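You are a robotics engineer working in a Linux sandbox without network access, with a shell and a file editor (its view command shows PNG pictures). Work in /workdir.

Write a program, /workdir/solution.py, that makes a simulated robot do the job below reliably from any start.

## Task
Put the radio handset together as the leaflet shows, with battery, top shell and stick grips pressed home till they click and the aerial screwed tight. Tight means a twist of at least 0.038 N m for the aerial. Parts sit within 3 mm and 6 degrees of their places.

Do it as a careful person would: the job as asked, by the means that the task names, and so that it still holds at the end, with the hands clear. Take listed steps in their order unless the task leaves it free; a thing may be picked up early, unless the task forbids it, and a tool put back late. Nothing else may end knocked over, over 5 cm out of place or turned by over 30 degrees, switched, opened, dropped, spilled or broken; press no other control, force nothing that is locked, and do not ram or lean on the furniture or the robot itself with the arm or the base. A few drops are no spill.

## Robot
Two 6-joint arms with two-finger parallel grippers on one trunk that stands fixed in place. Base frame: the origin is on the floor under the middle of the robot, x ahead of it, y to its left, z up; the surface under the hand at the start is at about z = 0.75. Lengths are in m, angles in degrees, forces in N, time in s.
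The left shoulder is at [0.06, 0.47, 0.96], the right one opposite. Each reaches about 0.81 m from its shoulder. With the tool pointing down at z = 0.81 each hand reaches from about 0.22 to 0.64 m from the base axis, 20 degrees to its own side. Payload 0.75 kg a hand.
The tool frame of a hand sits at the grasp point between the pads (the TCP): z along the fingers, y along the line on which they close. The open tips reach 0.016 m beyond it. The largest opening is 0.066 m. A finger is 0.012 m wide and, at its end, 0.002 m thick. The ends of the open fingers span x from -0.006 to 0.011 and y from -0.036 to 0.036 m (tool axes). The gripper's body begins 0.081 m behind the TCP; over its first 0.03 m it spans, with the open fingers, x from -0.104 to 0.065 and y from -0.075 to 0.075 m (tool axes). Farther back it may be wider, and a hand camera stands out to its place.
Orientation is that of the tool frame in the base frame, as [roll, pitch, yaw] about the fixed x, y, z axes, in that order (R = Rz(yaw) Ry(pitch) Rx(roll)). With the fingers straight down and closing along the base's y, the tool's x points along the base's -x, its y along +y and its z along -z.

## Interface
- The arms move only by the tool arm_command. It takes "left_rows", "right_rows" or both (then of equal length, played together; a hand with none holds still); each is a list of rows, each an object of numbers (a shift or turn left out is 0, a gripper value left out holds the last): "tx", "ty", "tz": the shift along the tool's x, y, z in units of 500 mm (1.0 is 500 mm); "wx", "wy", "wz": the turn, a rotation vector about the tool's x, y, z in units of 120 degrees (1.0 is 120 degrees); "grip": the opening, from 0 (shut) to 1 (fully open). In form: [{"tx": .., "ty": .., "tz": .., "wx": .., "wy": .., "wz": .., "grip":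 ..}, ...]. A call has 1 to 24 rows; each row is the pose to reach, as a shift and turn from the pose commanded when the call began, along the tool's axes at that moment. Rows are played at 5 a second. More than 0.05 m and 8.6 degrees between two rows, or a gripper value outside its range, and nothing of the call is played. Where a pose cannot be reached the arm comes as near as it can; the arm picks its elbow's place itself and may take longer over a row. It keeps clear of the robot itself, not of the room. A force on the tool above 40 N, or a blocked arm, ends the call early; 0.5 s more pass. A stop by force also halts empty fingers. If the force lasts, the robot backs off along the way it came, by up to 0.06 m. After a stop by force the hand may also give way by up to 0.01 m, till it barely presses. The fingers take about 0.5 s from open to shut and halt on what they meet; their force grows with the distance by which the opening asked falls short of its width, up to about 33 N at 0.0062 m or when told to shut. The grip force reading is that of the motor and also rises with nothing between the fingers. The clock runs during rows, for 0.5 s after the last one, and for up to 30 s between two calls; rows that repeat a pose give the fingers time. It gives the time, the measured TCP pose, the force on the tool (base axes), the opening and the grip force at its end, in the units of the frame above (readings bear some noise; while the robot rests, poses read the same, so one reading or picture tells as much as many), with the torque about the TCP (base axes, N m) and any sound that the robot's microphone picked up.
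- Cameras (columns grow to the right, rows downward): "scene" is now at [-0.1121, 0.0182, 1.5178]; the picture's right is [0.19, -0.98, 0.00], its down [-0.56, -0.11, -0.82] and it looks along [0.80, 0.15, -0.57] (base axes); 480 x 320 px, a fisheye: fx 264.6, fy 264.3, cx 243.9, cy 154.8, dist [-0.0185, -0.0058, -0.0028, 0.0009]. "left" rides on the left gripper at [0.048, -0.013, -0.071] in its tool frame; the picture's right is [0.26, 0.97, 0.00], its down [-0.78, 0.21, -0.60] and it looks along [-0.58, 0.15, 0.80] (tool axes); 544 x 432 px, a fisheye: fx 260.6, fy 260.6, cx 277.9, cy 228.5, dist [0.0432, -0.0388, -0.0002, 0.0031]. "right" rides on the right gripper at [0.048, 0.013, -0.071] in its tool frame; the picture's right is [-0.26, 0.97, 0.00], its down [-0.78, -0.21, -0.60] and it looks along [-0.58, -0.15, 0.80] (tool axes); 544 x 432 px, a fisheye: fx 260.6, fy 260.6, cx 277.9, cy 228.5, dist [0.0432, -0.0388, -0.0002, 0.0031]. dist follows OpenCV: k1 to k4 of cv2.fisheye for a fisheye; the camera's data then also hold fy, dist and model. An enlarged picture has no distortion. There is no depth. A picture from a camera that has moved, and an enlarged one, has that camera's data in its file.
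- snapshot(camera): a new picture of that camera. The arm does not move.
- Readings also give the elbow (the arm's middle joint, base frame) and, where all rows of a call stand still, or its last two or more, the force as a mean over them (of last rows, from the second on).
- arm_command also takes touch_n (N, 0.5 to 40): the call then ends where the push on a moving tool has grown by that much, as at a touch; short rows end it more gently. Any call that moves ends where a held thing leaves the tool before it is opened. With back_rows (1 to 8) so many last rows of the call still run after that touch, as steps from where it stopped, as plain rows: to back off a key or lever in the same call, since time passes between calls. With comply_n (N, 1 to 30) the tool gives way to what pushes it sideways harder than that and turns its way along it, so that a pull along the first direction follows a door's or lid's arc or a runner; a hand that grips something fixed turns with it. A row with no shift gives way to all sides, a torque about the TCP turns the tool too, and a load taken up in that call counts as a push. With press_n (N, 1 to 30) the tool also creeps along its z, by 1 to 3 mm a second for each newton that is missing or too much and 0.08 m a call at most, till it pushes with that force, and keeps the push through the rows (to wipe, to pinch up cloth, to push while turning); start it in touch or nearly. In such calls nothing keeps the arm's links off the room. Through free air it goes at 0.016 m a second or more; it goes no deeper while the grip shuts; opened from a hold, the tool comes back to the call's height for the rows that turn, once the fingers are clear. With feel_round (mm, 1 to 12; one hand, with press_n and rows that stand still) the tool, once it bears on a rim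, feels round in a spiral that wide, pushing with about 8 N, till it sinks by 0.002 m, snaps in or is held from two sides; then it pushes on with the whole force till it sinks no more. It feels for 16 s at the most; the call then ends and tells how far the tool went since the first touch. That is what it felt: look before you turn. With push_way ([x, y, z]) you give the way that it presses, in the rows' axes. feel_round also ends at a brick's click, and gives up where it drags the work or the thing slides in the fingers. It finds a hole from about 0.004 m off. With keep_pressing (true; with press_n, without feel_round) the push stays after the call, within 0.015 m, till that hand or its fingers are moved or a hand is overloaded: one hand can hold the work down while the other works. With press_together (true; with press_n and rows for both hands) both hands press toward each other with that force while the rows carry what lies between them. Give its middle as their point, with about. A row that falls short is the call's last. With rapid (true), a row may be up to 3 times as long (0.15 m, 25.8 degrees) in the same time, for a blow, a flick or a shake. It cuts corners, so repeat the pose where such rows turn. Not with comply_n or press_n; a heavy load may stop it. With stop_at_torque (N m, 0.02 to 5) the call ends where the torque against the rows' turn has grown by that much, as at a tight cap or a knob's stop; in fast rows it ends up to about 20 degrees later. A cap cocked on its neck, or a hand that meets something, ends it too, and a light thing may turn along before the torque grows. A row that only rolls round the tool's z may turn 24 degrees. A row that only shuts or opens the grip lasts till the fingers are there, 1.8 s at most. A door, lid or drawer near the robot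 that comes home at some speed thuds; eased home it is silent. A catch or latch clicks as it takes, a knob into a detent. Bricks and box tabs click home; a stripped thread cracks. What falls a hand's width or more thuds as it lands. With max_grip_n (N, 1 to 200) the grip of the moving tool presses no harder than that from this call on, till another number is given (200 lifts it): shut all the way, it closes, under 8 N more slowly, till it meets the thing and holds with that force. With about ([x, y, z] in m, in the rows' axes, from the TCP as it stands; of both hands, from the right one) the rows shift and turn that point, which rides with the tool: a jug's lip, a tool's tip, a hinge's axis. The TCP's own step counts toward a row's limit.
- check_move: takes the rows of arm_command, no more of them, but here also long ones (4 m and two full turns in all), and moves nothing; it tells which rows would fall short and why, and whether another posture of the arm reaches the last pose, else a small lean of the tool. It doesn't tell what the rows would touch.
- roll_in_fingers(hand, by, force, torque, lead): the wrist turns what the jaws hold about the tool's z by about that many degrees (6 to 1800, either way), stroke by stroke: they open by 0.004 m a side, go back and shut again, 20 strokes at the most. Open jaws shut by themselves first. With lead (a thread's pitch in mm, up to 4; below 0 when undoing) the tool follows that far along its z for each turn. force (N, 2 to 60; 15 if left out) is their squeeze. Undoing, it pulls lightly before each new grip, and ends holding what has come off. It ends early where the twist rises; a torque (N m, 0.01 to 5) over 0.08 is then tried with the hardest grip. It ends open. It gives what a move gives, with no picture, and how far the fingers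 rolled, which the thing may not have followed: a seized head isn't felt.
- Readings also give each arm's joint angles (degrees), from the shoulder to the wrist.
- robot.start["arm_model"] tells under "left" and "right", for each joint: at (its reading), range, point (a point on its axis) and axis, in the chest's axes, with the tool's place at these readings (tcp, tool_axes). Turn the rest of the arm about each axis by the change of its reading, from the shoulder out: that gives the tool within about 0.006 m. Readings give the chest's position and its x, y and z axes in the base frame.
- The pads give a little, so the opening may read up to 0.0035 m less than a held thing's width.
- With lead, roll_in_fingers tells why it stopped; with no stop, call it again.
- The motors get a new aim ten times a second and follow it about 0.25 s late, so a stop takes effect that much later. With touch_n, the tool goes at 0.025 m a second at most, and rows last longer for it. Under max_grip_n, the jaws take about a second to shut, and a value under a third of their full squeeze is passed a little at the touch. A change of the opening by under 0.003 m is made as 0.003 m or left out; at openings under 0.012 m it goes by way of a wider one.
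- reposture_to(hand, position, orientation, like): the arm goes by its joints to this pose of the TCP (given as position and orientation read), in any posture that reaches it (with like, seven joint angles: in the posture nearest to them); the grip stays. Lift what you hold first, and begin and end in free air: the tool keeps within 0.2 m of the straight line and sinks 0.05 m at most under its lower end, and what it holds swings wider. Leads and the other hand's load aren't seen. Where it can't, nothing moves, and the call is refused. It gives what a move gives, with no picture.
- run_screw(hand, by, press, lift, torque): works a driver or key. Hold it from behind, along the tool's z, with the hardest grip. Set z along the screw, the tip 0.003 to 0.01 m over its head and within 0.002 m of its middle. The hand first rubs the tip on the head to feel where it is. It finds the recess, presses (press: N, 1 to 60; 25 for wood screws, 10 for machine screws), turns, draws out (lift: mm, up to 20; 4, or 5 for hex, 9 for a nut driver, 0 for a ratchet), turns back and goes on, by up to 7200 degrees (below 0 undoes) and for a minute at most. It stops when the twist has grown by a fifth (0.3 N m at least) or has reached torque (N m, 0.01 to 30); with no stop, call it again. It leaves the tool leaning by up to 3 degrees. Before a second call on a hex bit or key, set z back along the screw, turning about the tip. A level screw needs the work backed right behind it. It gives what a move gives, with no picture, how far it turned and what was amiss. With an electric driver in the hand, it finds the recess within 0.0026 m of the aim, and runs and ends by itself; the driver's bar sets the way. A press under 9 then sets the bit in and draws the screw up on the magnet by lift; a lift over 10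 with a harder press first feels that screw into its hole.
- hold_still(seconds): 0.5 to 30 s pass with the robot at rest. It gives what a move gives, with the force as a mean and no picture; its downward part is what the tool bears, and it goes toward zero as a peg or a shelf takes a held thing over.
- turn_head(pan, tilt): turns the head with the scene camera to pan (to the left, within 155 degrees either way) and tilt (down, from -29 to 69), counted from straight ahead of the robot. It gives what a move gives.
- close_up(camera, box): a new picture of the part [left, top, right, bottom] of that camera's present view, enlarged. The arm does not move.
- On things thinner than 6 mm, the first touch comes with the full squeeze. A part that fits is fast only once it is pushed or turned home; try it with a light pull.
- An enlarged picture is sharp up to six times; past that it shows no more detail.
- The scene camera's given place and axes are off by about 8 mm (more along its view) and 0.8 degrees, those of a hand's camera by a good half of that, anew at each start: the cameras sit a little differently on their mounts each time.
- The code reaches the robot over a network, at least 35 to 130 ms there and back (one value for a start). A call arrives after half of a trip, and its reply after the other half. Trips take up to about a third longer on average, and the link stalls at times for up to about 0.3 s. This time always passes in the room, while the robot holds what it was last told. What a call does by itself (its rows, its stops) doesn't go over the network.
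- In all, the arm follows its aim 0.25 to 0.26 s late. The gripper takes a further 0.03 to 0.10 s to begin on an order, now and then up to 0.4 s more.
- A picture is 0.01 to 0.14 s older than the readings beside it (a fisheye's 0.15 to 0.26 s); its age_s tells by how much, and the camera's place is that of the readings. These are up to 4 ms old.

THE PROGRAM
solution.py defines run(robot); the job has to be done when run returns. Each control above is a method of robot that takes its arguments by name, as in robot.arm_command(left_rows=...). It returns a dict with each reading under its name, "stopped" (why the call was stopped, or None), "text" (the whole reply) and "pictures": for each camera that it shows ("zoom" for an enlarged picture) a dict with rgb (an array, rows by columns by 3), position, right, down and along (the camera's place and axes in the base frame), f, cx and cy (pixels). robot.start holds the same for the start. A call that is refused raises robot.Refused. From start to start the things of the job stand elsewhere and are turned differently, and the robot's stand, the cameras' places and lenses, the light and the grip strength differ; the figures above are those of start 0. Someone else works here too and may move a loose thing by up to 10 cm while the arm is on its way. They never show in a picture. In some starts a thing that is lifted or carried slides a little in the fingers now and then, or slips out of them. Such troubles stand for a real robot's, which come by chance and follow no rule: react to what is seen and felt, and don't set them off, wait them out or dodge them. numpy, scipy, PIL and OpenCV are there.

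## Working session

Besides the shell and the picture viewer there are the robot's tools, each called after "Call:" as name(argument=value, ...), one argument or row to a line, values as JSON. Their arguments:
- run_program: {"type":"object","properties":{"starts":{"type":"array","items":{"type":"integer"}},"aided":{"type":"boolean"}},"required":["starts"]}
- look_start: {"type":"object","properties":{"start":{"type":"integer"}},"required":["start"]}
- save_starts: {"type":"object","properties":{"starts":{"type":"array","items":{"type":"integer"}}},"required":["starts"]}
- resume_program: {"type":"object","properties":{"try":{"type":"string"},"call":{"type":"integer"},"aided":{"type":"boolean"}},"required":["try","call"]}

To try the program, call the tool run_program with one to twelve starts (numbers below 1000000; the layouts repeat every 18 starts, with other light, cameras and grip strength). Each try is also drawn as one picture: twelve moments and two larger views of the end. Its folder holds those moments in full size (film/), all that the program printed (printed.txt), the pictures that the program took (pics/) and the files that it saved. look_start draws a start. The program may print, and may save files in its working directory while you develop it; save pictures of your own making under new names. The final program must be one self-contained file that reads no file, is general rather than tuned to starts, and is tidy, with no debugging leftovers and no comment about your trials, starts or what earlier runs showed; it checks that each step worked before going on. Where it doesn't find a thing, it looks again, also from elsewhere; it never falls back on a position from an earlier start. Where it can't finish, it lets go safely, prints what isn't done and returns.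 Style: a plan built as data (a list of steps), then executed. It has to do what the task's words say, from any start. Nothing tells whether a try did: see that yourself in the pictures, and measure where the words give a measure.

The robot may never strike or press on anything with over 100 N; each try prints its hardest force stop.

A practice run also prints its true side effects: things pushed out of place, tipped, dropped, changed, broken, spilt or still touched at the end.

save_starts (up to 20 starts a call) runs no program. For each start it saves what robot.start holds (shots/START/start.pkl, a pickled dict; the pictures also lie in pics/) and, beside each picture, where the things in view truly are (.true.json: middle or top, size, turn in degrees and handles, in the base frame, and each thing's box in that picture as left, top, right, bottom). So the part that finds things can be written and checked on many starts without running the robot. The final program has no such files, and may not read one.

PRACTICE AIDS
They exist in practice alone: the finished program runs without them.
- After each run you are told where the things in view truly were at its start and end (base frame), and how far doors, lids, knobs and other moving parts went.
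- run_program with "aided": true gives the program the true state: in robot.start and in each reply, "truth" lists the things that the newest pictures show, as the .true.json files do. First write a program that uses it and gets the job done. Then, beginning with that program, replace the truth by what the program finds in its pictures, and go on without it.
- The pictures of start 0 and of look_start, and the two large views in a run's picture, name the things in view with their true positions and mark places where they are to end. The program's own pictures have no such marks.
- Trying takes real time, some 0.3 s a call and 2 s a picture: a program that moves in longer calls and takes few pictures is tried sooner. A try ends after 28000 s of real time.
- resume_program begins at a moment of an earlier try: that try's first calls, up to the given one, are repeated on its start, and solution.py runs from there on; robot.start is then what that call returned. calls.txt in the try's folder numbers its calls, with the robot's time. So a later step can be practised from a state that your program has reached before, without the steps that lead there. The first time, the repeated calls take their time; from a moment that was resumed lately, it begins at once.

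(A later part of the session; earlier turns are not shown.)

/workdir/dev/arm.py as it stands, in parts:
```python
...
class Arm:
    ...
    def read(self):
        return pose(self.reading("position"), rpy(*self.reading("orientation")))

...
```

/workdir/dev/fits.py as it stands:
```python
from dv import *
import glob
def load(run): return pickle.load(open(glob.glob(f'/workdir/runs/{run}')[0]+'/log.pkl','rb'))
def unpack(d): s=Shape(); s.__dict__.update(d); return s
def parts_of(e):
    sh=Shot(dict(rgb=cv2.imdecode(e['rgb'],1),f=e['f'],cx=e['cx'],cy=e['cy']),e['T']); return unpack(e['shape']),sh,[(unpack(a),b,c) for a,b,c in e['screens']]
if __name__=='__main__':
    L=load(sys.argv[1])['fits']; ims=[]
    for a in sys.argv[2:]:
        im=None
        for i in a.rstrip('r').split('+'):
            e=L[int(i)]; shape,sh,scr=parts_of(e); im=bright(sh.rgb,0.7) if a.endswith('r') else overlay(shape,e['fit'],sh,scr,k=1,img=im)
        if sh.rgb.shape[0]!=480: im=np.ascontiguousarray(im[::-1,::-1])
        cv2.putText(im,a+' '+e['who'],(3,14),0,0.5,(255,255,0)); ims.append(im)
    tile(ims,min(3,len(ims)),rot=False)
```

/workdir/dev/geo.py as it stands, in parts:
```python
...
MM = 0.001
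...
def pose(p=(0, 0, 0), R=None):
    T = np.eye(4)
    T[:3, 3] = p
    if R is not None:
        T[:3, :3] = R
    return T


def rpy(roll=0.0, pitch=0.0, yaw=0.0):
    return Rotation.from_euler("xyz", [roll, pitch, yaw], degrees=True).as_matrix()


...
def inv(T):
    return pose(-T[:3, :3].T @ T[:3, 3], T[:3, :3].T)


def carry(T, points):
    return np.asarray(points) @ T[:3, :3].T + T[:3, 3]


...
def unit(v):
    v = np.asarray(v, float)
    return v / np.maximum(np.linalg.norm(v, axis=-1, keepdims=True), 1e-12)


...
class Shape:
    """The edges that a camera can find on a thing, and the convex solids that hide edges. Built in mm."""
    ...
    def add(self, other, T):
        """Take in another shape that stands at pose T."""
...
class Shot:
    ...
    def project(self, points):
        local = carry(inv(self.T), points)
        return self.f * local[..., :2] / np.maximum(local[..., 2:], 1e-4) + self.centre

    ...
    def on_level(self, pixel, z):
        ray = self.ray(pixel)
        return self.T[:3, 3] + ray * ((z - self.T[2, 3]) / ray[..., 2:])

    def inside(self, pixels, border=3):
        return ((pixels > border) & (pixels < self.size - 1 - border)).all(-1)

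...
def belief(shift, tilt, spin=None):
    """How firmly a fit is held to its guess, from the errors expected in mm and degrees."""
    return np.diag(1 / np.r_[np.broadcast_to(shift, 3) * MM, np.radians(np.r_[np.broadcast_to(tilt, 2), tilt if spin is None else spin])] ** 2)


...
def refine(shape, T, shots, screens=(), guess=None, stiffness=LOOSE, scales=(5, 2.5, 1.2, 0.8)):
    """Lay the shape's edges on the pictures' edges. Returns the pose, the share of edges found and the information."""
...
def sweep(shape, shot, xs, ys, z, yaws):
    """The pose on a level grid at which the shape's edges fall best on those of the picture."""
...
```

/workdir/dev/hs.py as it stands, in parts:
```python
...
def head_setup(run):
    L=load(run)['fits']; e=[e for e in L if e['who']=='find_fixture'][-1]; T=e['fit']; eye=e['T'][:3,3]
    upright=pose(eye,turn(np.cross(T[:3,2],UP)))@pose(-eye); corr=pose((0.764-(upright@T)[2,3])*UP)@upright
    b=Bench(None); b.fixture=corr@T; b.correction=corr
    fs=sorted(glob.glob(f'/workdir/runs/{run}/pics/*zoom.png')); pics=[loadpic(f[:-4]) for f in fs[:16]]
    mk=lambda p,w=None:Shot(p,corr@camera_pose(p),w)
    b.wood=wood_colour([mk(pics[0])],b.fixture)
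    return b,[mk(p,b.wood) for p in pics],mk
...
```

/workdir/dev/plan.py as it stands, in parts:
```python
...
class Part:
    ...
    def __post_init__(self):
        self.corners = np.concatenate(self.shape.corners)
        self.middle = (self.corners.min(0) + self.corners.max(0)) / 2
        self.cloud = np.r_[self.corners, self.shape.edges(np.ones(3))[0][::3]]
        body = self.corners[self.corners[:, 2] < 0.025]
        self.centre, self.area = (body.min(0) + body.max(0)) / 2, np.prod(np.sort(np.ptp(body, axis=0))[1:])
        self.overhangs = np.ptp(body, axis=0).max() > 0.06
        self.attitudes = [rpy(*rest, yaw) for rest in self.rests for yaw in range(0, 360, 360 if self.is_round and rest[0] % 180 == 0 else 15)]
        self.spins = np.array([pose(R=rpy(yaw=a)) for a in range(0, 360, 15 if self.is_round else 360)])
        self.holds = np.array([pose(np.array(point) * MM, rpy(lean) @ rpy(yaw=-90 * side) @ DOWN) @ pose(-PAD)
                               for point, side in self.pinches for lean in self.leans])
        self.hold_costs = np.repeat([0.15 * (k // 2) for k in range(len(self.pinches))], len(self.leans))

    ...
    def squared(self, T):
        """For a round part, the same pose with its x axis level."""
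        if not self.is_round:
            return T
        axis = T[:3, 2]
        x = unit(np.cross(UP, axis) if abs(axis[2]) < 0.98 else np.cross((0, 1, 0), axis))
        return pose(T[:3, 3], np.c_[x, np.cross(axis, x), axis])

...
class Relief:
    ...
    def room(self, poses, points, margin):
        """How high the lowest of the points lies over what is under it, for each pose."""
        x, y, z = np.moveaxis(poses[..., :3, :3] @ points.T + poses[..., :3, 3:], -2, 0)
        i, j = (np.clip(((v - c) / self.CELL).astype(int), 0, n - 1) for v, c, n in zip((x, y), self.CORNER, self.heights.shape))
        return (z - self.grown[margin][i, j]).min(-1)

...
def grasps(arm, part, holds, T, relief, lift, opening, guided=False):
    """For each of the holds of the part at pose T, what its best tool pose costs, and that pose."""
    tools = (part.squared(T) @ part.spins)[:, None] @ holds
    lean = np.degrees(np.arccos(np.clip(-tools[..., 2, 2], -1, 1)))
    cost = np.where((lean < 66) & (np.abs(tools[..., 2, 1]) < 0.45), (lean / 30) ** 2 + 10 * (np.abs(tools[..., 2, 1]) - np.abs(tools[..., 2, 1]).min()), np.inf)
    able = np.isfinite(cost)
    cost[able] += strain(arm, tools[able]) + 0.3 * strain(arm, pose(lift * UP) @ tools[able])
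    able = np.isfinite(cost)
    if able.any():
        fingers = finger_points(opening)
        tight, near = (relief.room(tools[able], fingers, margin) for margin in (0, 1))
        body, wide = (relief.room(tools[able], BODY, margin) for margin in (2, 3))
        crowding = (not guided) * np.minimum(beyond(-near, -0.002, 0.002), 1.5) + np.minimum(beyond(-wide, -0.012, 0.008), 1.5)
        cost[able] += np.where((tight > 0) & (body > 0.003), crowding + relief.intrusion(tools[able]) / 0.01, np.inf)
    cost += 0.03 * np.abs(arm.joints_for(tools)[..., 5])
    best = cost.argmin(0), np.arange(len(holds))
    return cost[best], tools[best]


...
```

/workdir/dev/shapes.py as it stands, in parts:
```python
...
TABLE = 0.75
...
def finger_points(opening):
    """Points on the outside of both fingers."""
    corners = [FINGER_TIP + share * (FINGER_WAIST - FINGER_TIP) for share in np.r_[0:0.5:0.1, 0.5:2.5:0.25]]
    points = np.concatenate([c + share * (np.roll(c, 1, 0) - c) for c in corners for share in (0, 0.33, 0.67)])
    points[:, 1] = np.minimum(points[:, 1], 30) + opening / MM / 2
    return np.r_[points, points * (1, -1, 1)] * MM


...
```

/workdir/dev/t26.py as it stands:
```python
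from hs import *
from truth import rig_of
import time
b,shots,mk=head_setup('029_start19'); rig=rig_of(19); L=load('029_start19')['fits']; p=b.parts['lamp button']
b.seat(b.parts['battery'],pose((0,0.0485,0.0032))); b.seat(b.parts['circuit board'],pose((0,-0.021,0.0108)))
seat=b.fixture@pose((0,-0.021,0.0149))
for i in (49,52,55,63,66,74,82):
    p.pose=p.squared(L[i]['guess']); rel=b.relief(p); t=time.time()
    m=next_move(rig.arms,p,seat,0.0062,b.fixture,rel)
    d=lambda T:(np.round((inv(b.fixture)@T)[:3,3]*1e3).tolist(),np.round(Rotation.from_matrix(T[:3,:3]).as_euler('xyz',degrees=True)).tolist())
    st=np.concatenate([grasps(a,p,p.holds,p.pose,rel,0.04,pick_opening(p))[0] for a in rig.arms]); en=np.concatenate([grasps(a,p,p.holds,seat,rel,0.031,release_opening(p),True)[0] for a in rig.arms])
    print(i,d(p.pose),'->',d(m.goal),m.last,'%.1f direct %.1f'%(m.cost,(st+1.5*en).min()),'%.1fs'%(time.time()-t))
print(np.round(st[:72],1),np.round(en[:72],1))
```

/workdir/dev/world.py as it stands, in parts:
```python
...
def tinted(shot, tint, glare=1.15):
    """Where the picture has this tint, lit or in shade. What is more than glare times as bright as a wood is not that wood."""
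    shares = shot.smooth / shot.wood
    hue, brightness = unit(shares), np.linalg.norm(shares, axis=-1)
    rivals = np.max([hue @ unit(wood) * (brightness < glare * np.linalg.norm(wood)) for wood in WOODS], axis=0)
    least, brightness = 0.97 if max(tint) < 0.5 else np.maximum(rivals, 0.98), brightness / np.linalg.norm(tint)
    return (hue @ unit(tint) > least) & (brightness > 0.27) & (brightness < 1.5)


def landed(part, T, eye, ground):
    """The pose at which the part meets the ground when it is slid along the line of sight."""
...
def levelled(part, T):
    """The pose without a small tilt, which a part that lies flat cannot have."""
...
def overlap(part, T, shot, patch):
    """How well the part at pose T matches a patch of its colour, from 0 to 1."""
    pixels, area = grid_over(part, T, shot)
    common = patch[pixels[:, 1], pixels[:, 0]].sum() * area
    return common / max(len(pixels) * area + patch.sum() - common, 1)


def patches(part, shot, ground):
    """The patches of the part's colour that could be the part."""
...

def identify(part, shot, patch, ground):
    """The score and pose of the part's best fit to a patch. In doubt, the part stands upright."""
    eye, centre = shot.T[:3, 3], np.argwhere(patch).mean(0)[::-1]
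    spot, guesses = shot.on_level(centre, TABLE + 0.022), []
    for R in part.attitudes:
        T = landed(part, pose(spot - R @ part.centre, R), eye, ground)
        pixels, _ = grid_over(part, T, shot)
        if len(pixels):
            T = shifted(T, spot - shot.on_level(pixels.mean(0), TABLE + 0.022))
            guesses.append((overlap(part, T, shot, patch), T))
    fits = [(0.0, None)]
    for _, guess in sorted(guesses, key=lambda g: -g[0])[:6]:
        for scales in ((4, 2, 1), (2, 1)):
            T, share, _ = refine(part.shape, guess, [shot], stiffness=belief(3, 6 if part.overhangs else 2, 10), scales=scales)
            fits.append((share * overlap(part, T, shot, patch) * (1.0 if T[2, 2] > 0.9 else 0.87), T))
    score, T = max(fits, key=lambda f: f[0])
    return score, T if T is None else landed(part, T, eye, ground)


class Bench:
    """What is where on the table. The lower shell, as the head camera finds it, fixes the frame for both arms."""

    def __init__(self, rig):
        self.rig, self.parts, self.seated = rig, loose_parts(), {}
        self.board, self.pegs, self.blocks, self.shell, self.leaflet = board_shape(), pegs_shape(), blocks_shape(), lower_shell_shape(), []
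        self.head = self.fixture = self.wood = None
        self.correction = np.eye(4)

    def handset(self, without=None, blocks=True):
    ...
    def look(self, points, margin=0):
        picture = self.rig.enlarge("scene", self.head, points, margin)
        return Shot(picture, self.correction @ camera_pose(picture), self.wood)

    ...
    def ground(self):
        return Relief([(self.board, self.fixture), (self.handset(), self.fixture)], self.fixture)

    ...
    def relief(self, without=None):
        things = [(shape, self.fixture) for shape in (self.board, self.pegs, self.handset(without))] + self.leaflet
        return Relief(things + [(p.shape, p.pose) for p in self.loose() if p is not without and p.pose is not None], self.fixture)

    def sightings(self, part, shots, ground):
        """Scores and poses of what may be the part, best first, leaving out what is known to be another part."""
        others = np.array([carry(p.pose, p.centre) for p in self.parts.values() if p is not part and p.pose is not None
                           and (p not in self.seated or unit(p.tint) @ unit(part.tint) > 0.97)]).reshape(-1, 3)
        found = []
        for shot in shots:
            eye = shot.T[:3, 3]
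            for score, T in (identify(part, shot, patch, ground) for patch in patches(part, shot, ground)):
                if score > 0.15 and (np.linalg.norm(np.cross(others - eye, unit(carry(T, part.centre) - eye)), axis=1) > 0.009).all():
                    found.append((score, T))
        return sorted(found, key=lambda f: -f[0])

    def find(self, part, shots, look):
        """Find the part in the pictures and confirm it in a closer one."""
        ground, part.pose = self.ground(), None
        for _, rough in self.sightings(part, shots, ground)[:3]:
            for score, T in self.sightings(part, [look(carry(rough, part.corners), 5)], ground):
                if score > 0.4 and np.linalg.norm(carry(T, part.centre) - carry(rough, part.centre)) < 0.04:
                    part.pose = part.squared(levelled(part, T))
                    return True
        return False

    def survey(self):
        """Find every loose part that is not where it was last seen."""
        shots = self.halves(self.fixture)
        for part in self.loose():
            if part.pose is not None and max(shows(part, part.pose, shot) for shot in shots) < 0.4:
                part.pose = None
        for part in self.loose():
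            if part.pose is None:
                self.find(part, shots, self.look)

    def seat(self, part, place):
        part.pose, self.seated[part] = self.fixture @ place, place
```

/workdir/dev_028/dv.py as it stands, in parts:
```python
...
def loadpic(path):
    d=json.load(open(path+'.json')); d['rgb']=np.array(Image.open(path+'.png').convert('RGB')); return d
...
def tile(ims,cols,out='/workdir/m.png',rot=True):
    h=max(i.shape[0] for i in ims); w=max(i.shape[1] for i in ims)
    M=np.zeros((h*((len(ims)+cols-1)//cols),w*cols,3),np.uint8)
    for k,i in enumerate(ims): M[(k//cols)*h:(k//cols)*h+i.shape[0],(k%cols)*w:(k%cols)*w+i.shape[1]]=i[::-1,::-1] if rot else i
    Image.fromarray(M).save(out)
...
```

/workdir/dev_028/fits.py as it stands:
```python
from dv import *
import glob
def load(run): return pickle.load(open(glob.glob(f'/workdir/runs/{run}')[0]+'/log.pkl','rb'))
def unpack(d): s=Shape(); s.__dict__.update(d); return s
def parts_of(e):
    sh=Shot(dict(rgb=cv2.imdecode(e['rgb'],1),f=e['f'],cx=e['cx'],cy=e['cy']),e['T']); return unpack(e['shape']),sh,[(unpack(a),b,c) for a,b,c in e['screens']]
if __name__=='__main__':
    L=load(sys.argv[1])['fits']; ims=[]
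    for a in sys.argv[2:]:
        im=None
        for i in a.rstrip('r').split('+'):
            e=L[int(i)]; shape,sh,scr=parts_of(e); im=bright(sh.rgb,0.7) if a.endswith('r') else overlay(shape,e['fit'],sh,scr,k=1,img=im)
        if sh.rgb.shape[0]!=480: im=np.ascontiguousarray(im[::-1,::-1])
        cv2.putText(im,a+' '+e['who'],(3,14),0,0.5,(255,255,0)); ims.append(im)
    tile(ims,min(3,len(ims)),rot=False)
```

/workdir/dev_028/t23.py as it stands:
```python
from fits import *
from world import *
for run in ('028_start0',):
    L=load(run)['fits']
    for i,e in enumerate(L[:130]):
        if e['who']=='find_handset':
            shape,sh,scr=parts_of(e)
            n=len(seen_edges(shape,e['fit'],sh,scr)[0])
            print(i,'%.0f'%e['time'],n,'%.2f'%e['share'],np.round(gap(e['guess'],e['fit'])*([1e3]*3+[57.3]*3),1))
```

```bash
cd /workdir/dev; python3 - <<'E'
s=open('plan.py').read()
old='''        fingers = finger_points(opening)
        tight, near'''
new='''        fingers = finger_points(opening)
        tools[able, 2, 3] += (not guided) * np.clip(0.0005 - relief.room(tools[able], fingers, 0), 0, 0.0025)
        tight, near'''
assert old in s
s=s.replace(old,new)
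open('plan.py','w').write(s)
E
./b dbg.py; python3 t26.py; grep -E "MOVE|find lamp|FAIL|=====|>> " ../runs/029_start19/log.txt | sed -n 8,60p | cut -c1-140
```

```text
49 ([127.0, 82.0, -6.0], [96.0, 0.0, 102.0]) -> ([-69.0, 192.0, 8.0], [96.0, -0.0, 150.0]) False 13.0 direct inf 12.6s
52 ([-72.0, 195.0, 6.0], [96.0, 0.0, 150.0]) -> ([-0.0, -21.0, 15.0], [0.0, 0.0, -0.0]) True 7.6 direct 7.6 11.7s
55 ([-96.0, 194.0, 7.0], [96.0, 0.0, 150.0]) -> ([-0.0, -21.0, 15.0], [0.0, 0.0, -0.0]) True 7.6 direct 7.6 10.7s
63 ([-96.0, 193.0, 7.0], [96.0, 0.0, 150.0]) -> ([-0.0, -21.0, 15.0], [0.0, 0.0, -0.0]) True 7.6 direct 7.6 8.1s
66 ([-96.0, 193.0, 7.0], [96.0, 0.0, 150.0]) -> ([-0.0, -21.0, 15.0], [0.0, 0.0, -0.0]) True 7.6 direct 7.6 9.1s
74 ([-97.0, 193.0, 6.0], [96.0, 0.0, 150.0]) -> ([-0.0, -21.0, 15.0], [0.0, 0.0, -0.0]) True 7.6 direct 7.6 8.6s
82 ([-97.0, 193.0, 7.0], [96.0, 0.0, 150.0]) -> ([-0.0, -21.0, 15.0], [0.0, 0.0, -0.0]) True 7.6 direct 7.6 7.6s
[inf inf inf inf inf inf inf inf 4.5 3.9 2.  1.6 1.3 0.9 0.5 0.2 0.1 0.1 0.3 0.5 0.8 1.1 1.4 1.7 2.  2.5 3.5 inf inf inf inf inf inf inf inf inf inf inf inf inf inf inf
 inf inf inf inf 3.2 2.5 2.1 1.7 1.4 1.2 0.9 0.6 0.3 0.1 0.1 0.2 0.4 0.7 1.1 1.5 1.9 3.8 inf inf inf inf inf inf inf inf] [inf inf inf inf inf inf inf inf inf inf inf inf inf inf inf inf inf inf inf inf inf inf inf inf inf 3.4 2.8 2.3 1.8 1.4 1.  0.7 0.4 0.3 0.1 0.1 0.8 0.2 0.2 0.3 0.5 0.7
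 1.  1.4 1.8 2.3 inf inf inf inf inf inf inf inf inf inf inf inf inf inf inf inf inf inf inf inf inf inf inf inf inf inf]
 149.8  MOVE left True 0.3 lean 5 5
 240.8 ===== lay lamp button cpu 56
 250.8  MOVE left False 13.1 lean 14 13
 273.9  >> set_down left
 295.8  MOVE left False 13.0 lean 1 2
 319.8  >> set_down left
 337.9  MOVE left False 12.6 lean 1 2
 367.1  >> set_down left
 386.7  MOVE left False 12.6 lean 1 2
 412.3  >> set_down left
 422.9   FAILURE the lamp button cannot be brought to its place @ bring lay carry_out
 432.6  MOVE left False 12.7 lean 1 2
 458.0  >> set_down left
 477.1  MOVE left False 12.8 lean 1 2
 504.4  >> set_down left
 523.5  MOVE left True 7.9 lean 41 55
 604.5 ===== click top shell cpu 137
 616.5  >> calibrate right
 648.4  MOVE right True 0.8 lean 5 5
 714.5  >> press_home right
 741.5 ===== click first stick grip cpu 162
 749.9  MOVE right True 0.1 lean 0 0
 795.9 ===== click second stick grip cpu 177
 804.5  MOVE left True 0.7 lean 15 15
 857.0 ===== lay aerial cpu 189
 865.6  MOVE right True 0.0 lean 0 0
 922.7 ===== screw aerial cpu 204
 922.7  >> screw right
1035.9   FAILURE the fingers do not get hold of the aerial @ screw new new
1046.6  >> screw right
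```

```bash
cd /workdir/dev; grep -E "find|FAIL|=====|>> " ../runs/029_start18/log.txt | grep -v "fit " | tail -32 | cut -c1-140; ls ../runs/029_start18/pics | wc -l; grep -n "scene" ../runs/029_start18/calls.txt | tail -30 | cut -c1-120; cat t25.py
```

```text
1095.6  >> scan right
1100.5  find aerial False
1100.5  >> scan right
1108.5  find aerial False
1116.3  >> scan left
1120.0  find aerial False
1120.0  >> scan left
1128.0  find aerial False
1134.8  >> scan right
1138.8  find aerial False
1138.8  >> scan right
1144.4  find aerial False
1144.4   FAILURE the aerial is not to be found @ find bring lay
1152.8  find aerial False
1152.8  find aerial False
1152.8  >> scan left
1175.9  find aerial False
1175.9  >> scan left
1182.4  find aerial False
1189.7  >> scan right
1194.8  find aerial False
1194.8  >> scan right
1202.2  find aerial False
1209.6  >> scan left
1213.4  find aerial False
1213.4  >> scan left
1220.9  find aerial False
1228.4  >> scan right
1232.3  find aerial False
1232.3  >> scan right
1240.0  find aerial False
1240.0   FAILURE the aerial is not to be found @ find bring lay
572
from fits import *
from world import *
import time
np.set_printoptions(precision=1,suppress=True)
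def noblocks(shape,T=None):
    s=Shape(); s.__dict__.update(shape.__dict__)
    keep=~((np.abs(shape.points[:,0])>0.0275)|(np.abs(shape.points[:,1])>0.0805))
    s.points,s.tangents=shape.points[keep],shape.tangents[keep]; return s
for run in sys.argv[1:]:
    L=load(run)['fits']; F=[e['guess'] for e in L if e['who']=='calibrate'][0]; out=[]
    for i,e in enumerate(L):
        if e['who']!='find_handset': continue
        shape,sh,scr=parts_of(e); g=e['guess']
        n=len(seen_edges(shape,g,sh,scr)[0])
        if n<100: continue
        P=carry(inv(g),sh.on_level(sh.centre,g[2,3]+0.02)); P=np.r_[0,np.clip(P[1],-0.07,0.05),0.025]
        up=pose(carry(g,P)-F[:3,:3]@P,F[:3,:3])
        a=locate(shape,up,[sh],scr,0.004,stiffness=belief(5,0.03,0.5))
        b=refine(shape,a[0],[sh],scr,up,belief(5,0.7),(2.5,1.2,0.9))
        c=refine(noblocks(shape),b[0],[sh],scr,b[0],belief((1,1,0.05),0.03,0.3),(2,1.2,0.9))
        c0=refine(noblocks(shape),b[0],[sh],scr,b[0],belief(0.001,0.001),(0.9,))
        d=lambda A,B:(carry(B,P)-carry(A,P))*1e3
        out.append(np.r_[e['share'],b[1],np.degrees(gap(F,e['fit'])[3:5]),np.degrees(gap(F,b[0])[3:5]),d(e['fit'],b[0]),d(b[0],c[0])[:2],c[1]-c0[1]])
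        o=out[-1]
        if abs(o[0]-o[1])>0.025 or np.abs(o[6:9]).max()>0.8 or np.abs(o[9:11]).max()>0.35: print(run[-2:],i,n,'old %.2f new %.2f'%(o[0],o[1]),o[2:4],o[4:6],'move',o[6:9],'shell',o[9:11],'%.2f'%o[11])
    out=np.array(out); print(run,len(out),'mean share',out[:,:2].mean(0).round(3).tolist(),'tilt rms',np.sqrt((out[:,2:6]**2).mean(0)).round(2).tolist(),'shell rms',np.sqrt((out[:,9:11]**2).mean(0)).round(2).tolist())
```

```bash
cd /workdir/dev; ls ../runs/029_start18/ ; ls ../runs/029_start18/pics | tail -40 | head -40 | tr '\n' ' '; tail -42 ../runs/029_start18/calls.txt | cut -c1-100 | head -20; cat dv.py | head -40
```

```text
calls.txt
film
film.png
log.pkl
log.txt
pics
printed.txt
solution.py
611_zoom.json 611_zoom.png 612_zoom.json 612_zoom.png 613_zoom.json 613_zoom.png 614_zoom.json 614_zoom.png 615_zoom.json 615_zoom.png 616_zoom.json 616_zoom.png 617_zoom.json 617_zoom.png 619_zoom.json 619_zoom.png 621_zoom.json 621_zoom.png 625_zoom.json 625_zoom.png 626_zoom.json 626_zoom.png 628_zoom.json 628_zoom.png 632_zoom.json 632_zoom.png 634_zoom.json 634_zoom.png 636_zoom.json 636_zoom.png 637_zoom.json 637_zoom.png 640_zoom.json 640_zoom.png 641_zoom.json 641_zoom.png 642_zoom.json 642_zoom.png 644_zoom.json 644_zoom.png 551 1160.5 s close_up
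552 1160.6 s close_up
553 1160.8 s close_up
554 1160.9 s close_up
555 1161.0 s close_up
556 1161.2 s close_up
557 1161.3 s close_up
558 1161.4 s close_up
559 1167.8 s close_up
560 1169.5 s close_up
561 1169.9 s close_up
562 1175.9 s arm_command
563 1176.0 s close_up
564 1182.4 s arm_command
565 1182.5 s close_up
566 1188.5 s arm_command
567 1189.7 s arm_command
568 1194.8 s arm_command
569 1194.9 s close_up
570 1196.9 s close_up
import sys,json,pickle
sys.path.insert(0,'/workdir/dev')
from geo import *
from PIL import Image
np.set_printoptions(precision=4,suppress=True,linewidth=170)
def loadpic(path):
    d=json.load(open(path+'.json')); d['rgb']=np.array(Image.open(path+'.png').convert('RGB')); return d
def overlay(shape,T,shot,screens=(),k=2,img=None,col=None):
    if img is None: img=cv2.resize((255*(shot.rgb/255.)**0.7).astype(np.uint8),None,fx=k,fy=k,interpolation=cv2.INTER_CUBIC)
    _,pts,px,nr=seen_edges(shape,T,shot,screens)
    if not len(px): return img
    pl,st=shot.edges_across(px,nr,3); miss,tr=nearest_edges(pl,st,0.8)
    for p,n,t in zip(px,nr,tr):
        c=(p+0.5)*k-0.5; d=n[::-1]*(-1,1)*1.5
        cv2.line(img,tuple(((c-d)*16).astype(int)),tuple(((c+d)*16).astype(int)),col or ((0,255,0) if t>0.3 else (255,0,255)),1,cv2.LINE_AA,4)
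    return img
def tile(ims,cols,out='/workdir/m.png',rot=True):
    h=max(i.shape[0] for i in ims); w=max(i.shape[1] for i in ims)
    M=np.zeros((h*((len(ims)+cols-1)//cols),w*cols,3),np.uint8)
    for k,i in enumerate(ims): M[(k//cols)*h:(k//cols)*h+i.shape[0],(k%cols)*w:(k%cols)*w+i.shape[1]]=i[::-1,::-1] if rot else i
    Image.fromarray(M).save(out)
def ortho(shots,T,z,xr,yr,s=8,grid=10):
    # rows: x decreasing, columns: y decreasing
    xs=np.arange(xr[1],xr[0],-1/s); ys=np.arange(yr[1],yr[0],-1/s)
    P=np.stack([np.tile(xs[:,None],(1,len(ys))),np.tile(ys[None],(len(xs),1)),np.full((len(xs),len(ys)),z)],-1)*MM
    out=np.zeros(P.shape,np.float32)
    for sh in shots:
        px=sh.project(carry(T,P)); m=sh.inside(px,1); out[m]=sh.sample(px)[m]
    out=(255*(out/255)**0.7).astype(np.uint8)
    for x in range(-200,200,grid):
        if xr[0]<x<xr[1]:
            r=int(round((xr[1]-x)*s)); out[r,::6]=(0,255,255); cv2.putText(out,str(x),(0,r),0,0.4,(255,255,0))
        if yr[0]<x<yr[1]:
            c=int(round((yr[1]-x)*s)); out[::6,c]=(0,255,255); cv2.putText(out,str(x),(c,10),0,0.4,(255,255,0))
    return out
def pnp(shot,obj,px,T0):
    from scipy.optimize import least_squares
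    f=lambda x:(shot.project(carry(T0@step(x),np.array(obj)*MM))-px).ravel()
    r=least_squares(f,np.zeros(6)); return T0@step(r.x),np.abs(r.fun).max()
def triang(shots,pxs,Ts):
```

```bash
cd /workdir/dev; cat > t31.py <<'E'
from hs import *
b,shots,mk=head_setup('029_start18')
fs=sorted(glob.glob('/workdir/runs/029_start18/pics/*zoom.png'))[-40:]
pics=[(f,loadpic(f[:-4])) for f in fs]
head=[(f,p) for f,p in pics if p['position'][2]>1.3]
print([f[-12:-9] for f,_ in head])
p=b.parts['aerial']; ims=[]
for f,pc in head[:4]:
    sh=mk(pc,b.wood); im=sh.rgb.copy(); ims.append(im.copy()); im[tinted(sh,p.tint)]=(0,0,255); ims.append(im)
tile(ims,2,rot=False)
E
python3 t31.py
```

```text
['573', '574', '602', '603', '604', '605', '606', '607', '608', '609', '610', '611', '612', '613', '614', '615', '616', '617']
```

View /workdir/m.png

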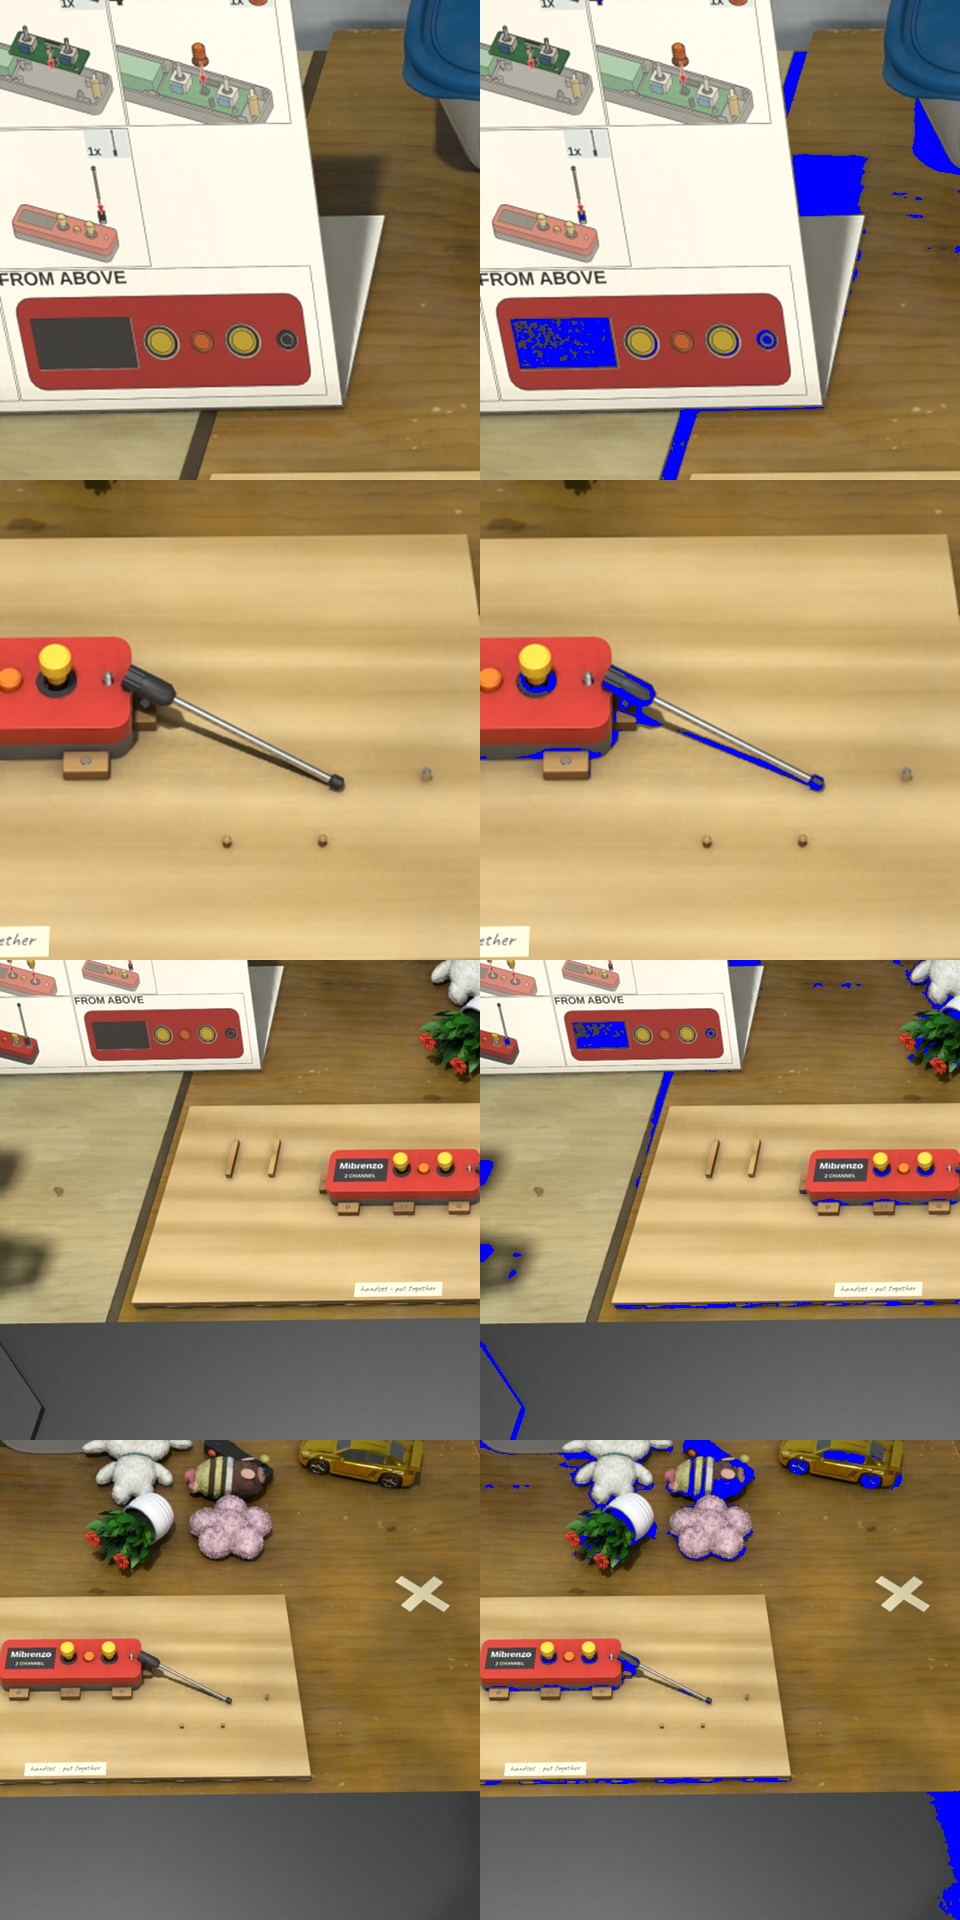

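```bash
cd /workdir/dev; cat > t31.py <<'E'
from hs import *
import world,time
b,shots,mk=head_setup('029_start18')
for n,z in (('battery',(0,48.5,3.2)),('top shell',(0,0,13.7)),('first stick grip',(0,2,32)),('second stick grip',(0,-44,32))): b.seat(b.parts[n],pose(np.array(z)*MM))
fs=sorted(glob.glob('/workdir/runs/029_start18/pics/*zoom.png'))[-40:]
pics=[(f,loadpic(f[:-4])) for f in fs]
head=[(f,p) for f,p in pics if p['position'][2]>1.3]
p=b.parts['aerial']; ims=[]; g=b.ground()
for f,pc in head[1:]:
    sh=mk(pc,b.wood); out=[]; t=time.time()
    for m in patches(p,sh,g):
        s,T=identify(p,sh,m,g)
        if T is None: continue
        sh_=refine(p.shape,T,[sh],scales=(1,))[1]
        out.append(((carry(inv(b.fixture)@T,p.centre)*1e3).round().astype(int).tolist(),'%.2f e%.2f o%.2f'%(s,sh_,overlap(p,T,sh,m))))
    print(f[-12:-9],'%.1fs'%(time.time()-t),out)
sh=mk(head[1][1],b.wood); print(np.round(sh.smooth[200:215:3,150]/b.wood,2))
E
python3 t31.py
```

```text
574 0.7s [([-16, -90, 33], '0.07 e0.23 o0.36'), ([-12, -44, 45], '0.07 e0.40 o0.23'), ([-51, -146, 33], '0.04 e0.29 o0.15')]
602 2.5s [([221, -27, -3], '0.12 e0.37 o0.32'), ([29, 444, -8], '0.23 e0.45 o0.56'), ([-17, -44, 52], '0.07 e0.45 o0.20'), ([-13, 3, 46], '0.08 e0.46 o0.21'), ([-34, 55, 15], '0.09 e0.52 o0.20'), ([-34, -10, 18], '0.07 e0.50 o0.16'), ([-73, 408, -8], '0.17 e0.30 o0.65'), ([-141, -24, 4], '0.07 e0.49 o0.16'), ([-139, 192, 5], '0.05 e0.43 o0.13'), ([-141, 113, 3], '0.07 e0.43 o0.19'), ([-221, 333, -8], '0.02 e0.36 o0.07')]
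603 2.0s [([222, -27, -3], '0.13 e0.40 o0.33'), ([187, -215, -8], '0.04 e0.41 o0.11'), ([-20, -91, 33], '0.29 e0.75 o0.45'), ([-35, -11, 19], '0.07 e0.51 o0.19'), ([-34, 30, 23], '0.08 e0.56 o0.17'), ([-139, -79, 4], '0.10 e0.44 o0.27'), ([-143, -181, 3], '0.03 e0.47 o0.09'), ([-141, 51, 5], '0.06 e0.36 o0.20'), ([-141, -16, 5], '0.05 e0.49 o0.14')]
604 0.7s [([-16, -90, 33], '0.08 e0.23 o0.40'), ([-16, -48, 49], '0.06 e0.34 o0.23'), ([-32, -149, 6], '0.03 e0.21 o0.18')]
605 0.5s [([-100, 371, -3], '0.01 e0.05 o0.32'), ([-198, 442, -3], '0.03 e0.09 o0.40')]
606 0.5s [([-79, 373, -3], '0.01 e0.07 o0.22'), ([-97, 369, -8], '0.03 e0.14 o0.25')]
607 0.0s []
608 0.8s [([233, -112, -8], '0.08 e0.43 o0.23'), ([192, -212, -3], '0.01 e0.37 o0.04'), ([-20, -91, 32], '0.20 e0.70 o0.37'), ([-49, -145, 35], '0.06 e0.47 o0.15')]
609 2.1s [([244, 241, -3], '0.24 e0.92 o0.27'), ([233, -112, -8], '0.09 e0.48 o0.21'), ([221, -26, -3], '0.21 e0.62 o0.34'), ([211, -35, -8], '0.09 e0.49 o0.21'), ([-13, -1, 45], '0.07 e0.39 o0.22'), ([-13, -44, 44], '0.08 e0.43 o0.23'), ([-7, -93, 14], '0.23 e0.64 o0.42'), ([-33, -67, 21], '0.08 e0.50 o0.18'), ([-36, 54, 20], '0.05 e0.24 o0.26'), ([-35, -13, 16], '0.04 e0.39 o0.12')]
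610 0.0s []
611 0.0s []
612 0.6s [([240, -102, -7], '0.04 e0.42 o0.10'), ([195, -220, -8], '0.01 e0.30 o0.04'), ([-15, -90, 34], '0.25 e0.66 o0.45')]
613 1.3s [([246, 244, -8], '0.07 e0.40 o0.20'), ([216, -32, -6], '0.09 e0.31 o0.34'), ([177, 219, -6], '0.05 e0.50 o0.11'), ([-13, -2, 46], '0.07 e0.38 o0.22'), ([-13, -44, 44], '0.08 e0.40 o0.23'), ([-11, -86, 33], '0.16 e0.50 o0.38')]
614 0.3s [([235, 242, -7], '0.03 e0.25 o0.15')]
615 1.5s [([-20, -91, 33], '0.18 e0.60 o0.36'), ([-15, -7, 48], '0.07 e0.38 o0.21'), ([-12, -49, 44], '0.06 e0.31 o0.24'), ([-24, -136, 7], '0.07 e0.46 o0.18'), ([-35, -2, 15], '0.05 e0.45 o0.13'), ([-35, -59, 15], '0.04 e0.49 o0.10'), ([-34, 56, 15], '0.06 e0.48 o0.16')]
616 0.3s [([236, 234, -8], '0.05 e0.21 o0.23')]
617 0.9s [([-16, -90, 33], '0.07 e0.23 o0.34'), ([-15, -44, 51], '0.06 e0.40 o0.18'), ([-51, -146, 33], '0.04 e0.29 o0.14'), ([-35, -58, 15], '0.05 e0.51 o0.11')]
[[0.33 0.4  0.58]
 [0.44 0.52 0.76]
 [0.44 0.52 0.75]
 [0.39 0.45 0.64]
 [0.34 0.39 0.55]]
```

```bash
cd /workdir/dev; python3 - <<'E'
s=open('world.py').read()
s=s.replace('''    least, brightness = 0.97 if max(tint) < 0.5 else np.maximum(rivals, 0.98), brightness / np.linalg.norm(tint)
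    return (hue @ unit(tint) > least) & (brightness > 0.27) & (brightness < 1.5)
''','''    least, most = (0.97, 2.3) if max(tint) < 0.5 else (np.maximum(rivals, 0.98), 1.5)
    brightness = brightness / np.linalg.norm(tint)
    return (hue @ unit(tint) > least) & (brightness > 0.27) & (brightness < most)
''')
s=s.replace('''def identify(part, shot, patch, ground):
''','''def fallen(part, shot, patch, spot):
    """The score and pose of a slender part that lies with its body at the spot, found from the edges that lead away from there."""
    lying, near = pose(R=rpy(*part.rests[1])) @ pose(-part.centre), np.linspace(-0.006, 0.006, 9)
    guess = sweep(Shape().add(part.shape, lying), shot, spot[0] + near, spot[1] + near, spot[2], range(0, 360, 2)) @ lying
    T, share, _ = refine(part.shape, guess, [shot], stiffness=belief(3, 6), scales=(4, 2, 1))
    return 0.8 * share * math.sqrt(overlap(part, T, shot, patch)), T


def identify(part, shot, patch, ground):
''')
s=s.replace('''    fits = [(0.0, None)]
''','''    fits = [fallen(part, shot, patch, spot) if part.slender else (0.0, None)]
''')
open('world.py','w').write(s)
s=open('plan.py').read()
s=s.replace('''        self.overhangs = np.ptp(body, axis=0).max() > 0.06
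''','''        self.overhangs, self.slender = np.ptp(body, axis=0).max() > 0.06, self.middle[2] > 0.04
''')
open('plan.py','w').write(s)
E
python3 t31.py; cat t23.py
```

```text
574 1.5s [([132, -210, 6], '0.02 e0.08 o0.29'), ([138, -261, 5], '0.10 e0.36 o0.13'), ([-11, -47, 46], '0.18 e0.27 o0.27')]
602 10.2s [([248, 328, -8], '0.12 e0.31 o0.26'), ([229, 266, 3], '0.15 e0.43 o0.21'), ([238, 243, -1], '0.19 e0.36 o0.39'), ([219, -33, -8], '0.21 e0.66 o0.17'), ([223, 485, -7], '0.25 e0.62 o0.26'), ([199, 485, -4], '0.28 e0.63 o0.36'), ([174, 104, -8], '0.06 e0.25 o0.05'), ([172, -73, -5], '0.28 e0.78 o0.25'), ([173, -21, -8], '0.13 e0.37 o0.16'), ([159, 23, -7], '0.06 e0.25 o0.28'), ([171, 489, -6], '0.23 e0.69 o0.16'), ([171, 217, -7], '0.19 e0.54 o0.19'), ([126, 41, -6], '0.11 e0.33 o0.17'), ([127, 182, -6], '0.16 e0.35 o0.34'), ([10, 187, 16], '0.08 e0.29 o0.13'), ([-13, -45, 45], '0.24 e0.58 o0.26'), ([-13, 5, 49], '0.16 e0.39 o0.26')]
603 8.3s [([250, 116, -8], '0.03 e0.09 o0.24'), ([241, -289, -8], '0.10 e0.28 o0.19'), ([225, -519, -8], '0.03 e0.09 o0.17'), ([222, -27, -3], '0.14 e0.41 o0.35'), ([171, 102, -4], '0.03 e0.10 o0.14'), ([171, -67, -8], '0.17 e0.51 o0.19'), ([169, -135, -8], '0.09 e0.27 o0.44'), ([176, -21, -7], '0.07 e0.31 o0.09'), ([169, 9, -6], '0.09 e0.24 o0.22'), ([126, 45, -6], '0.12 e0.35 o0.20'), ([-12, -1, 45], '0.24 e0.57 o0.26'), ([-11, -46, 45], '0.16 e0.40 o0.25'), ([-53, -286, 7], '0.07 e0.17 o0.22'), ([-142, 55, 5], '0.17 e0.39 o0.51')]
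604 2.0s [([166, -15, -3], '0.03 e0.08 o0.48'), ([152, -259, -8], '0.04 e0.27 o0.11'), ([149, -207, -8], '0.02 e0.06 o0.42'), ([-11, -47, 45], '0.18 e0.28 o0.26')]
605 0.5s [([231, 488, -2], '0.30 e0.59 o0.49')]
606 0.0s []
607 0.6s [([221, -519, -8], '0.04 e0.11 o0.19')]
608 2.0s [([230, -293, -7], '0.09 e0.19 o0.35'), ([220, -520, -8], '0.04 e0.11 o0.20'), ([172, -132, -8], '0.12 e0.32 o0.42'), ([-52, -282, 7], '0.04 e0.14 o0.16')]
609 11.8s [([243, 321, -7], '0.24 e0.64 o0.26'), ([240, 269, -8], '0.11 e0.59 o0.23'), ([244, 240, -3], '0.71 e0.92 o0.76'), ([239, 106, -8], '0.04 e0.10 o0.42'), ([230, 64, -8], '0.09 e0.21 o0.32'), ([219, 11, -7], '0.18 e0.42 o0.32'), ([221, -26, -3], '0.22 e0.62 o0.35'), ([228, 85, -4], '0.04 e0.19 o0.08'), ([210, -31, -6], '0.15 e0.54 o0.12'), ([173, 104, -8], '0.05 e0.22 o0.07'), ([179, -79, 0], '0.14 e0.51 o0.15'), ([164, 22, -8], '0.09 e0.24 o0.17'), ([168, -19, -6], '0.11 e0.36 o0.17'), ([166, -136, -8], '0.17 e0.29 o0.55'), ([171, 213, -8], '0.17 e0.53 o0.15'), ([127, 182, -6], '0.13 e0.31 o0.28'), ([15, 189, 15], '0.05 e0.22 o0.11'), ([9, 130, 34], '0.05 e0.31 o0.04'), ([-12, -1, 45], '0.14 e0.31 o0.26'), ([-13, -46, 44], '0.22 e0.46 o0.33')]
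610 4.4s [([249, 336, -7], '0.09 e0.36 o0.12'), ([233, 268, -1], '0.14 e0.40 o0.19'), ([244, 241, -3], '0.23 e0.42 o0.48'), ([233, 490, -5], '0.28 e0.73 o0.28'), ([129, 182, -8], '0.20 e0.40 o0.38'), ([11, 187, 22], '0.06 e0.26 o0.08')]
611 0.8s [([212, -517, -8], '0.03 e0.10 o0.20')]
612 2.9s [([241, -288, -8], '0.11 e0.26 o0.25'), ([171, -129, -8], '0.11 e0.31 o0.40'), ([154, -272, -8], '0.03 e0.15 o0.28'), ([-6, -87, 33], '0.55 e0.77 o0.75')]
613 10.1s [([237, 243, -1], '0.26 e0.51 o0.39'), ([213, -28, -6], '0.22 e0.54 o0.24'), ([167, 50, -8], '0.01 e0.10 o0.08'), ([168, -13, -3], '0.12 e0.31 o0.24'), ([168, -129, -7], '0.08 e0.32 o0.31'), ([170, 224, -8], '0.06 e0.24 o0.13'), ([127, 12, 5], '0.07 e0.22 o0.16'), ([127, 171, -7], '0.11 e0.27 o0.28'), ([128, 41, -8], '0.10 e0.30 o0.17'), ([33, 189, 14], '0.06 e0.28 o0.08'), ([22, 144, 14], '0.06 e0.31 o0.06'), ([-7, -88, 33], '0.49 e0.72 o0.77'), ([-16, -2, 48], '0.18 e0.43 o0.30'), ([-11, -46, 45], '0.16 e0.36 o0.23')]
614 4.6s [([233, 269, -2], '0.13 e0.37 o0.14'), ([236, 245, -8], '0.15 e0.29 o0.39'), ([223, 485, -7], '0.20 e0.52 o0.25'), ([115, 180, 8], '0.13 e0.29 o0.32'), ([32, 190, 14], '0.05 e0.23 o0.09'), ([15, 145, 14], '0.04 e0.21 o0.08')]
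615 5.4s [([191, -20, -1], '0.28 e0.67 o0.35'), ([185, 100, -8], '0.01 e0.03 o0.44'), ([168, -16, -8], '0.07 e0.17 o0.31'), ([175, -137, -8], '0.07 e0.17 o0.26'), ([164, 41, -8], '0.04 e0.13 o0.10'), ([128, 48, -8], '0.10 e0.23 o0.30'), ([-11, -2, 45], '0.15 e0.24 o0.27'), ([-15, -46, 51], '0.13 e0.31 o0.32')]
616 1.6s [([238, 270, -8], '0.10 e0.29 o0.16'), ([245, 247, -8], '0.11 e0.23 o0.36')]
617 1.3s [([144, -216, -8], '0.01 e0.04 o0.18'), ([-11, -47, 45], '0.18 e0.28 o0.27')]
[[0.33 0.4  0.58]
 [0.44 0.52 0.76]
 [0.44 0.52 0.75]
 [0.39 0.45 0.64]
 [0.34 0.39 0.55]]
from fits import *
from world import *
for run in sys.argv[1:2]:
    L=load(run)['fits']
    for i,e in list(enumerate(L))[int(sys.argv[2]):int(sys.argv[3])]:
        if e['who'] in ('find_handset','regard','calibrate'):
            shape,sh,scr=parts_of(e)
            n=len(seen_edges(shape,e['fit'],sh,scr)[0])
            print(i,e['who'][:4],'%.0f'%e['time'],n,'%.2f'%e['share'],np.round(gap(e['guess'],e['fit'])*([1e3]*3+[57.3]*3),1))
```

```bash
cd /workdir/dev; python3 - <<'E'
s=open('world.py').read()
s=s.replace('''    least, most = (0.97, 2.3) if max(tint) < 0.5 else (np.maximum(rivals, 0.98), 1.5)
    brightness = brightness / np.linalg.norm(tint)
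    return (hue @ unit(tint) > least) & (brightness > 0.27) & (brightness < most)
''','''    least, brightness = 0.97 if max(tint) < 0.5 else np.maximum(rivals, 0.98), brightness / np.linalg.norm(tint)
    return (hue @ unit(tint) > least) & (brightness > 0.27) & (brightness < 1.5)
''')
open('world.py','w').write(s)
E
sed -i "s/        out.append(((carry/        if s>0.22: out.append(((carry/" t31.py; python3 t31.py
```

```text
574 2.3s [([-20, -90, 32], '0.29 e0.61 o0.28')]
602 8.2s [([219, -33, -8], '0.22 e0.65 o0.18'), ([29, 444, -8], '0.23 e0.45 o0.56')]
603 7.2s [([-20, -90, 33], '0.40 e0.76 o0.43')]
604 2.3s [([-20, -90, 32], '0.28 e0.58 o0.35')]
605 1.4s []
606 1.6s []
607 0.0s []
608 2.7s [([234, -117, -6], '0.24 e0.56 o0.34'), ([-20, -90, 33], '0.34 e0.72 o0.35')]
609 7.3s [([250, 241, -8], '0.29 e0.74 o0.26'), ([232, -117, -3], '0.28 e0.64 o0.34'), ([-19, -90, 33], '0.35 e0.69 o0.43')]
610 0.0s []
611 0.0s []
612 2.1s [([-7, -88, 33], '0.30 e0.68 o0.33')]
613 4.3s [([-5, -87, 33], '0.23 e0.55 o0.24')]
614 0.9s []
615 5.2s [([-20, -90, 33], '0.26 e0.62 o0.32')]
616 0.9s []
617 3.1s [([-20, -90, 32], '0.28 e0.59 o0.27')]
[[0.33 0.4  0.58]
 [0.44 0.52 0.76]
 [0.44 0.52 0.75]
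 [0.39 0.45 0.64]
 [0.34 0.39 0.55]]
```

```bash
cd /workdir/dev; python3 - <<'E'
s=open('world.py').read()
a=s.index("def fallen("); b=s.index("def identify(")
s=s[:a]+s[b:]
s=s.replace("    fits = [fallen(part, shot, patch, spot) if part.slender else (0.0, None)]\n","    fits = [(0.0, None)]\n")
s=s.replace('''class Bench:
''','''def fallen(part, shot, patch, ground):
    """The score and pose of a slender part that lies with its body in the patch, from the edges that lead away from there."""
    spot = shot.on_level(np.argwhere(patch).mean(0)[::-1], TABLE + 0.022)
    lying, near = pose(R=rpy(*part.rests[1])) @ pose(-part.centre), np.linspace(-0.006, 0.006, 9)
    guess = sweep(Shape().add(part.shape, lying), shot, spot[0] + near, spot[1] + near, spot[2], range(0, 360, 2)) @ lying
    T, share, _ = refine(part.shape, guess, [shot], stiffness=belief(3, 6), scales=(4, 2, 1))
    whole = shot.inside(shot.project(carry(T, part.corners))).all()
    return whole * share * min(3 * overlap(part, T, shot, patch), 0.8), landed(part, T, shot.T[:3, 3], ground)


class Bench:
''')
s=s.replace("def sightings(self, part, shots, ground):","def sightings(self, part, shots, ground, fit=identify):")
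s=s.replace("in (identify(part, shot, patch, ground) for patch","in (fit(part, shot, patch, ground) for patch")
old=s[s.index("        for _, rough in self.sightings(part, shots, ground)[:3]:"):s.index("    def survey(self)")]
new='''        for fit in (identify, fallen) if part.slender else (identify,):
            for _, rough in self.sightings(part, shots, ground, fit)[:3]:
                for score, T in self.sightings(part, [look(carry(rough, part.corners), 5)], ground, fit):
                    if score > 0.4 and np.linalg.norm(carry(T, part.centre) - carry(rough, part.centre)) < 0.04:
                        part.pose = part.squared(levelled(part, T))
                        return True
        return False

'''
s=s.replace(old,new)
open('world.py','w').write(s)
E
sed -i "s/s,T=identify(/s,T=fallen(/; s/s>0.22/s>0.3/" t31.py; sed -i "s/'%.2f e%.2f o%.2f'%/np.round(T[:3,2],2).tolist(),'%.2f e%.2f o%.2f'%/" t31.py; python3 t31.py
```

```text
574 1.6s [([-20, -90, 32], [-0.38, -0.92, -0.1], '0.46 e0.61 o0.28')]
602 5.4s []
603 4.6s [([-20, -90, 33], [-0.42, -0.91, -0.05], '0.62 e0.76 o0.43'), ([-146, -84, 8], [0.1, 0.99, -0.05], '0.32 e0.44 o0.24')]
604 1.5s [([-20, -90, 32], [-0.39, -0.92, -0.1], '0.47 e0.58 o0.35')]
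605 0.9s []
606 1.2s []
607 0.1s []
608 2.0s [([-20, -90, 33], [-0.4, -0.91, -0.08], '0.56 e0.72 o0.35')]
609 5.0s [([-13, -46, 45], [-0.13, 0.99, 0.01], '0.37 e0.46 o0.24')]
610 0.0s []
611 0.1s []
612 1.3s []
613 2.8s [([213, -28, -6], [0.94, -0.35, -0.05], '0.41 e0.54 o0.23')]
614 0.7s []
615 3.6s []
616 0.6s []
617 2.0s [([-20, -90, 32], [-0.38, -0.92, -0.1], '0.46 e0.59 o0.27')]
[[0.33 0.4  0.58]
 [0.44 0.52 0.76]
 [0.44 0.52 0.75]
 [0.39 0.45 0.64]
 [0.34 0.39 0.55]]
```

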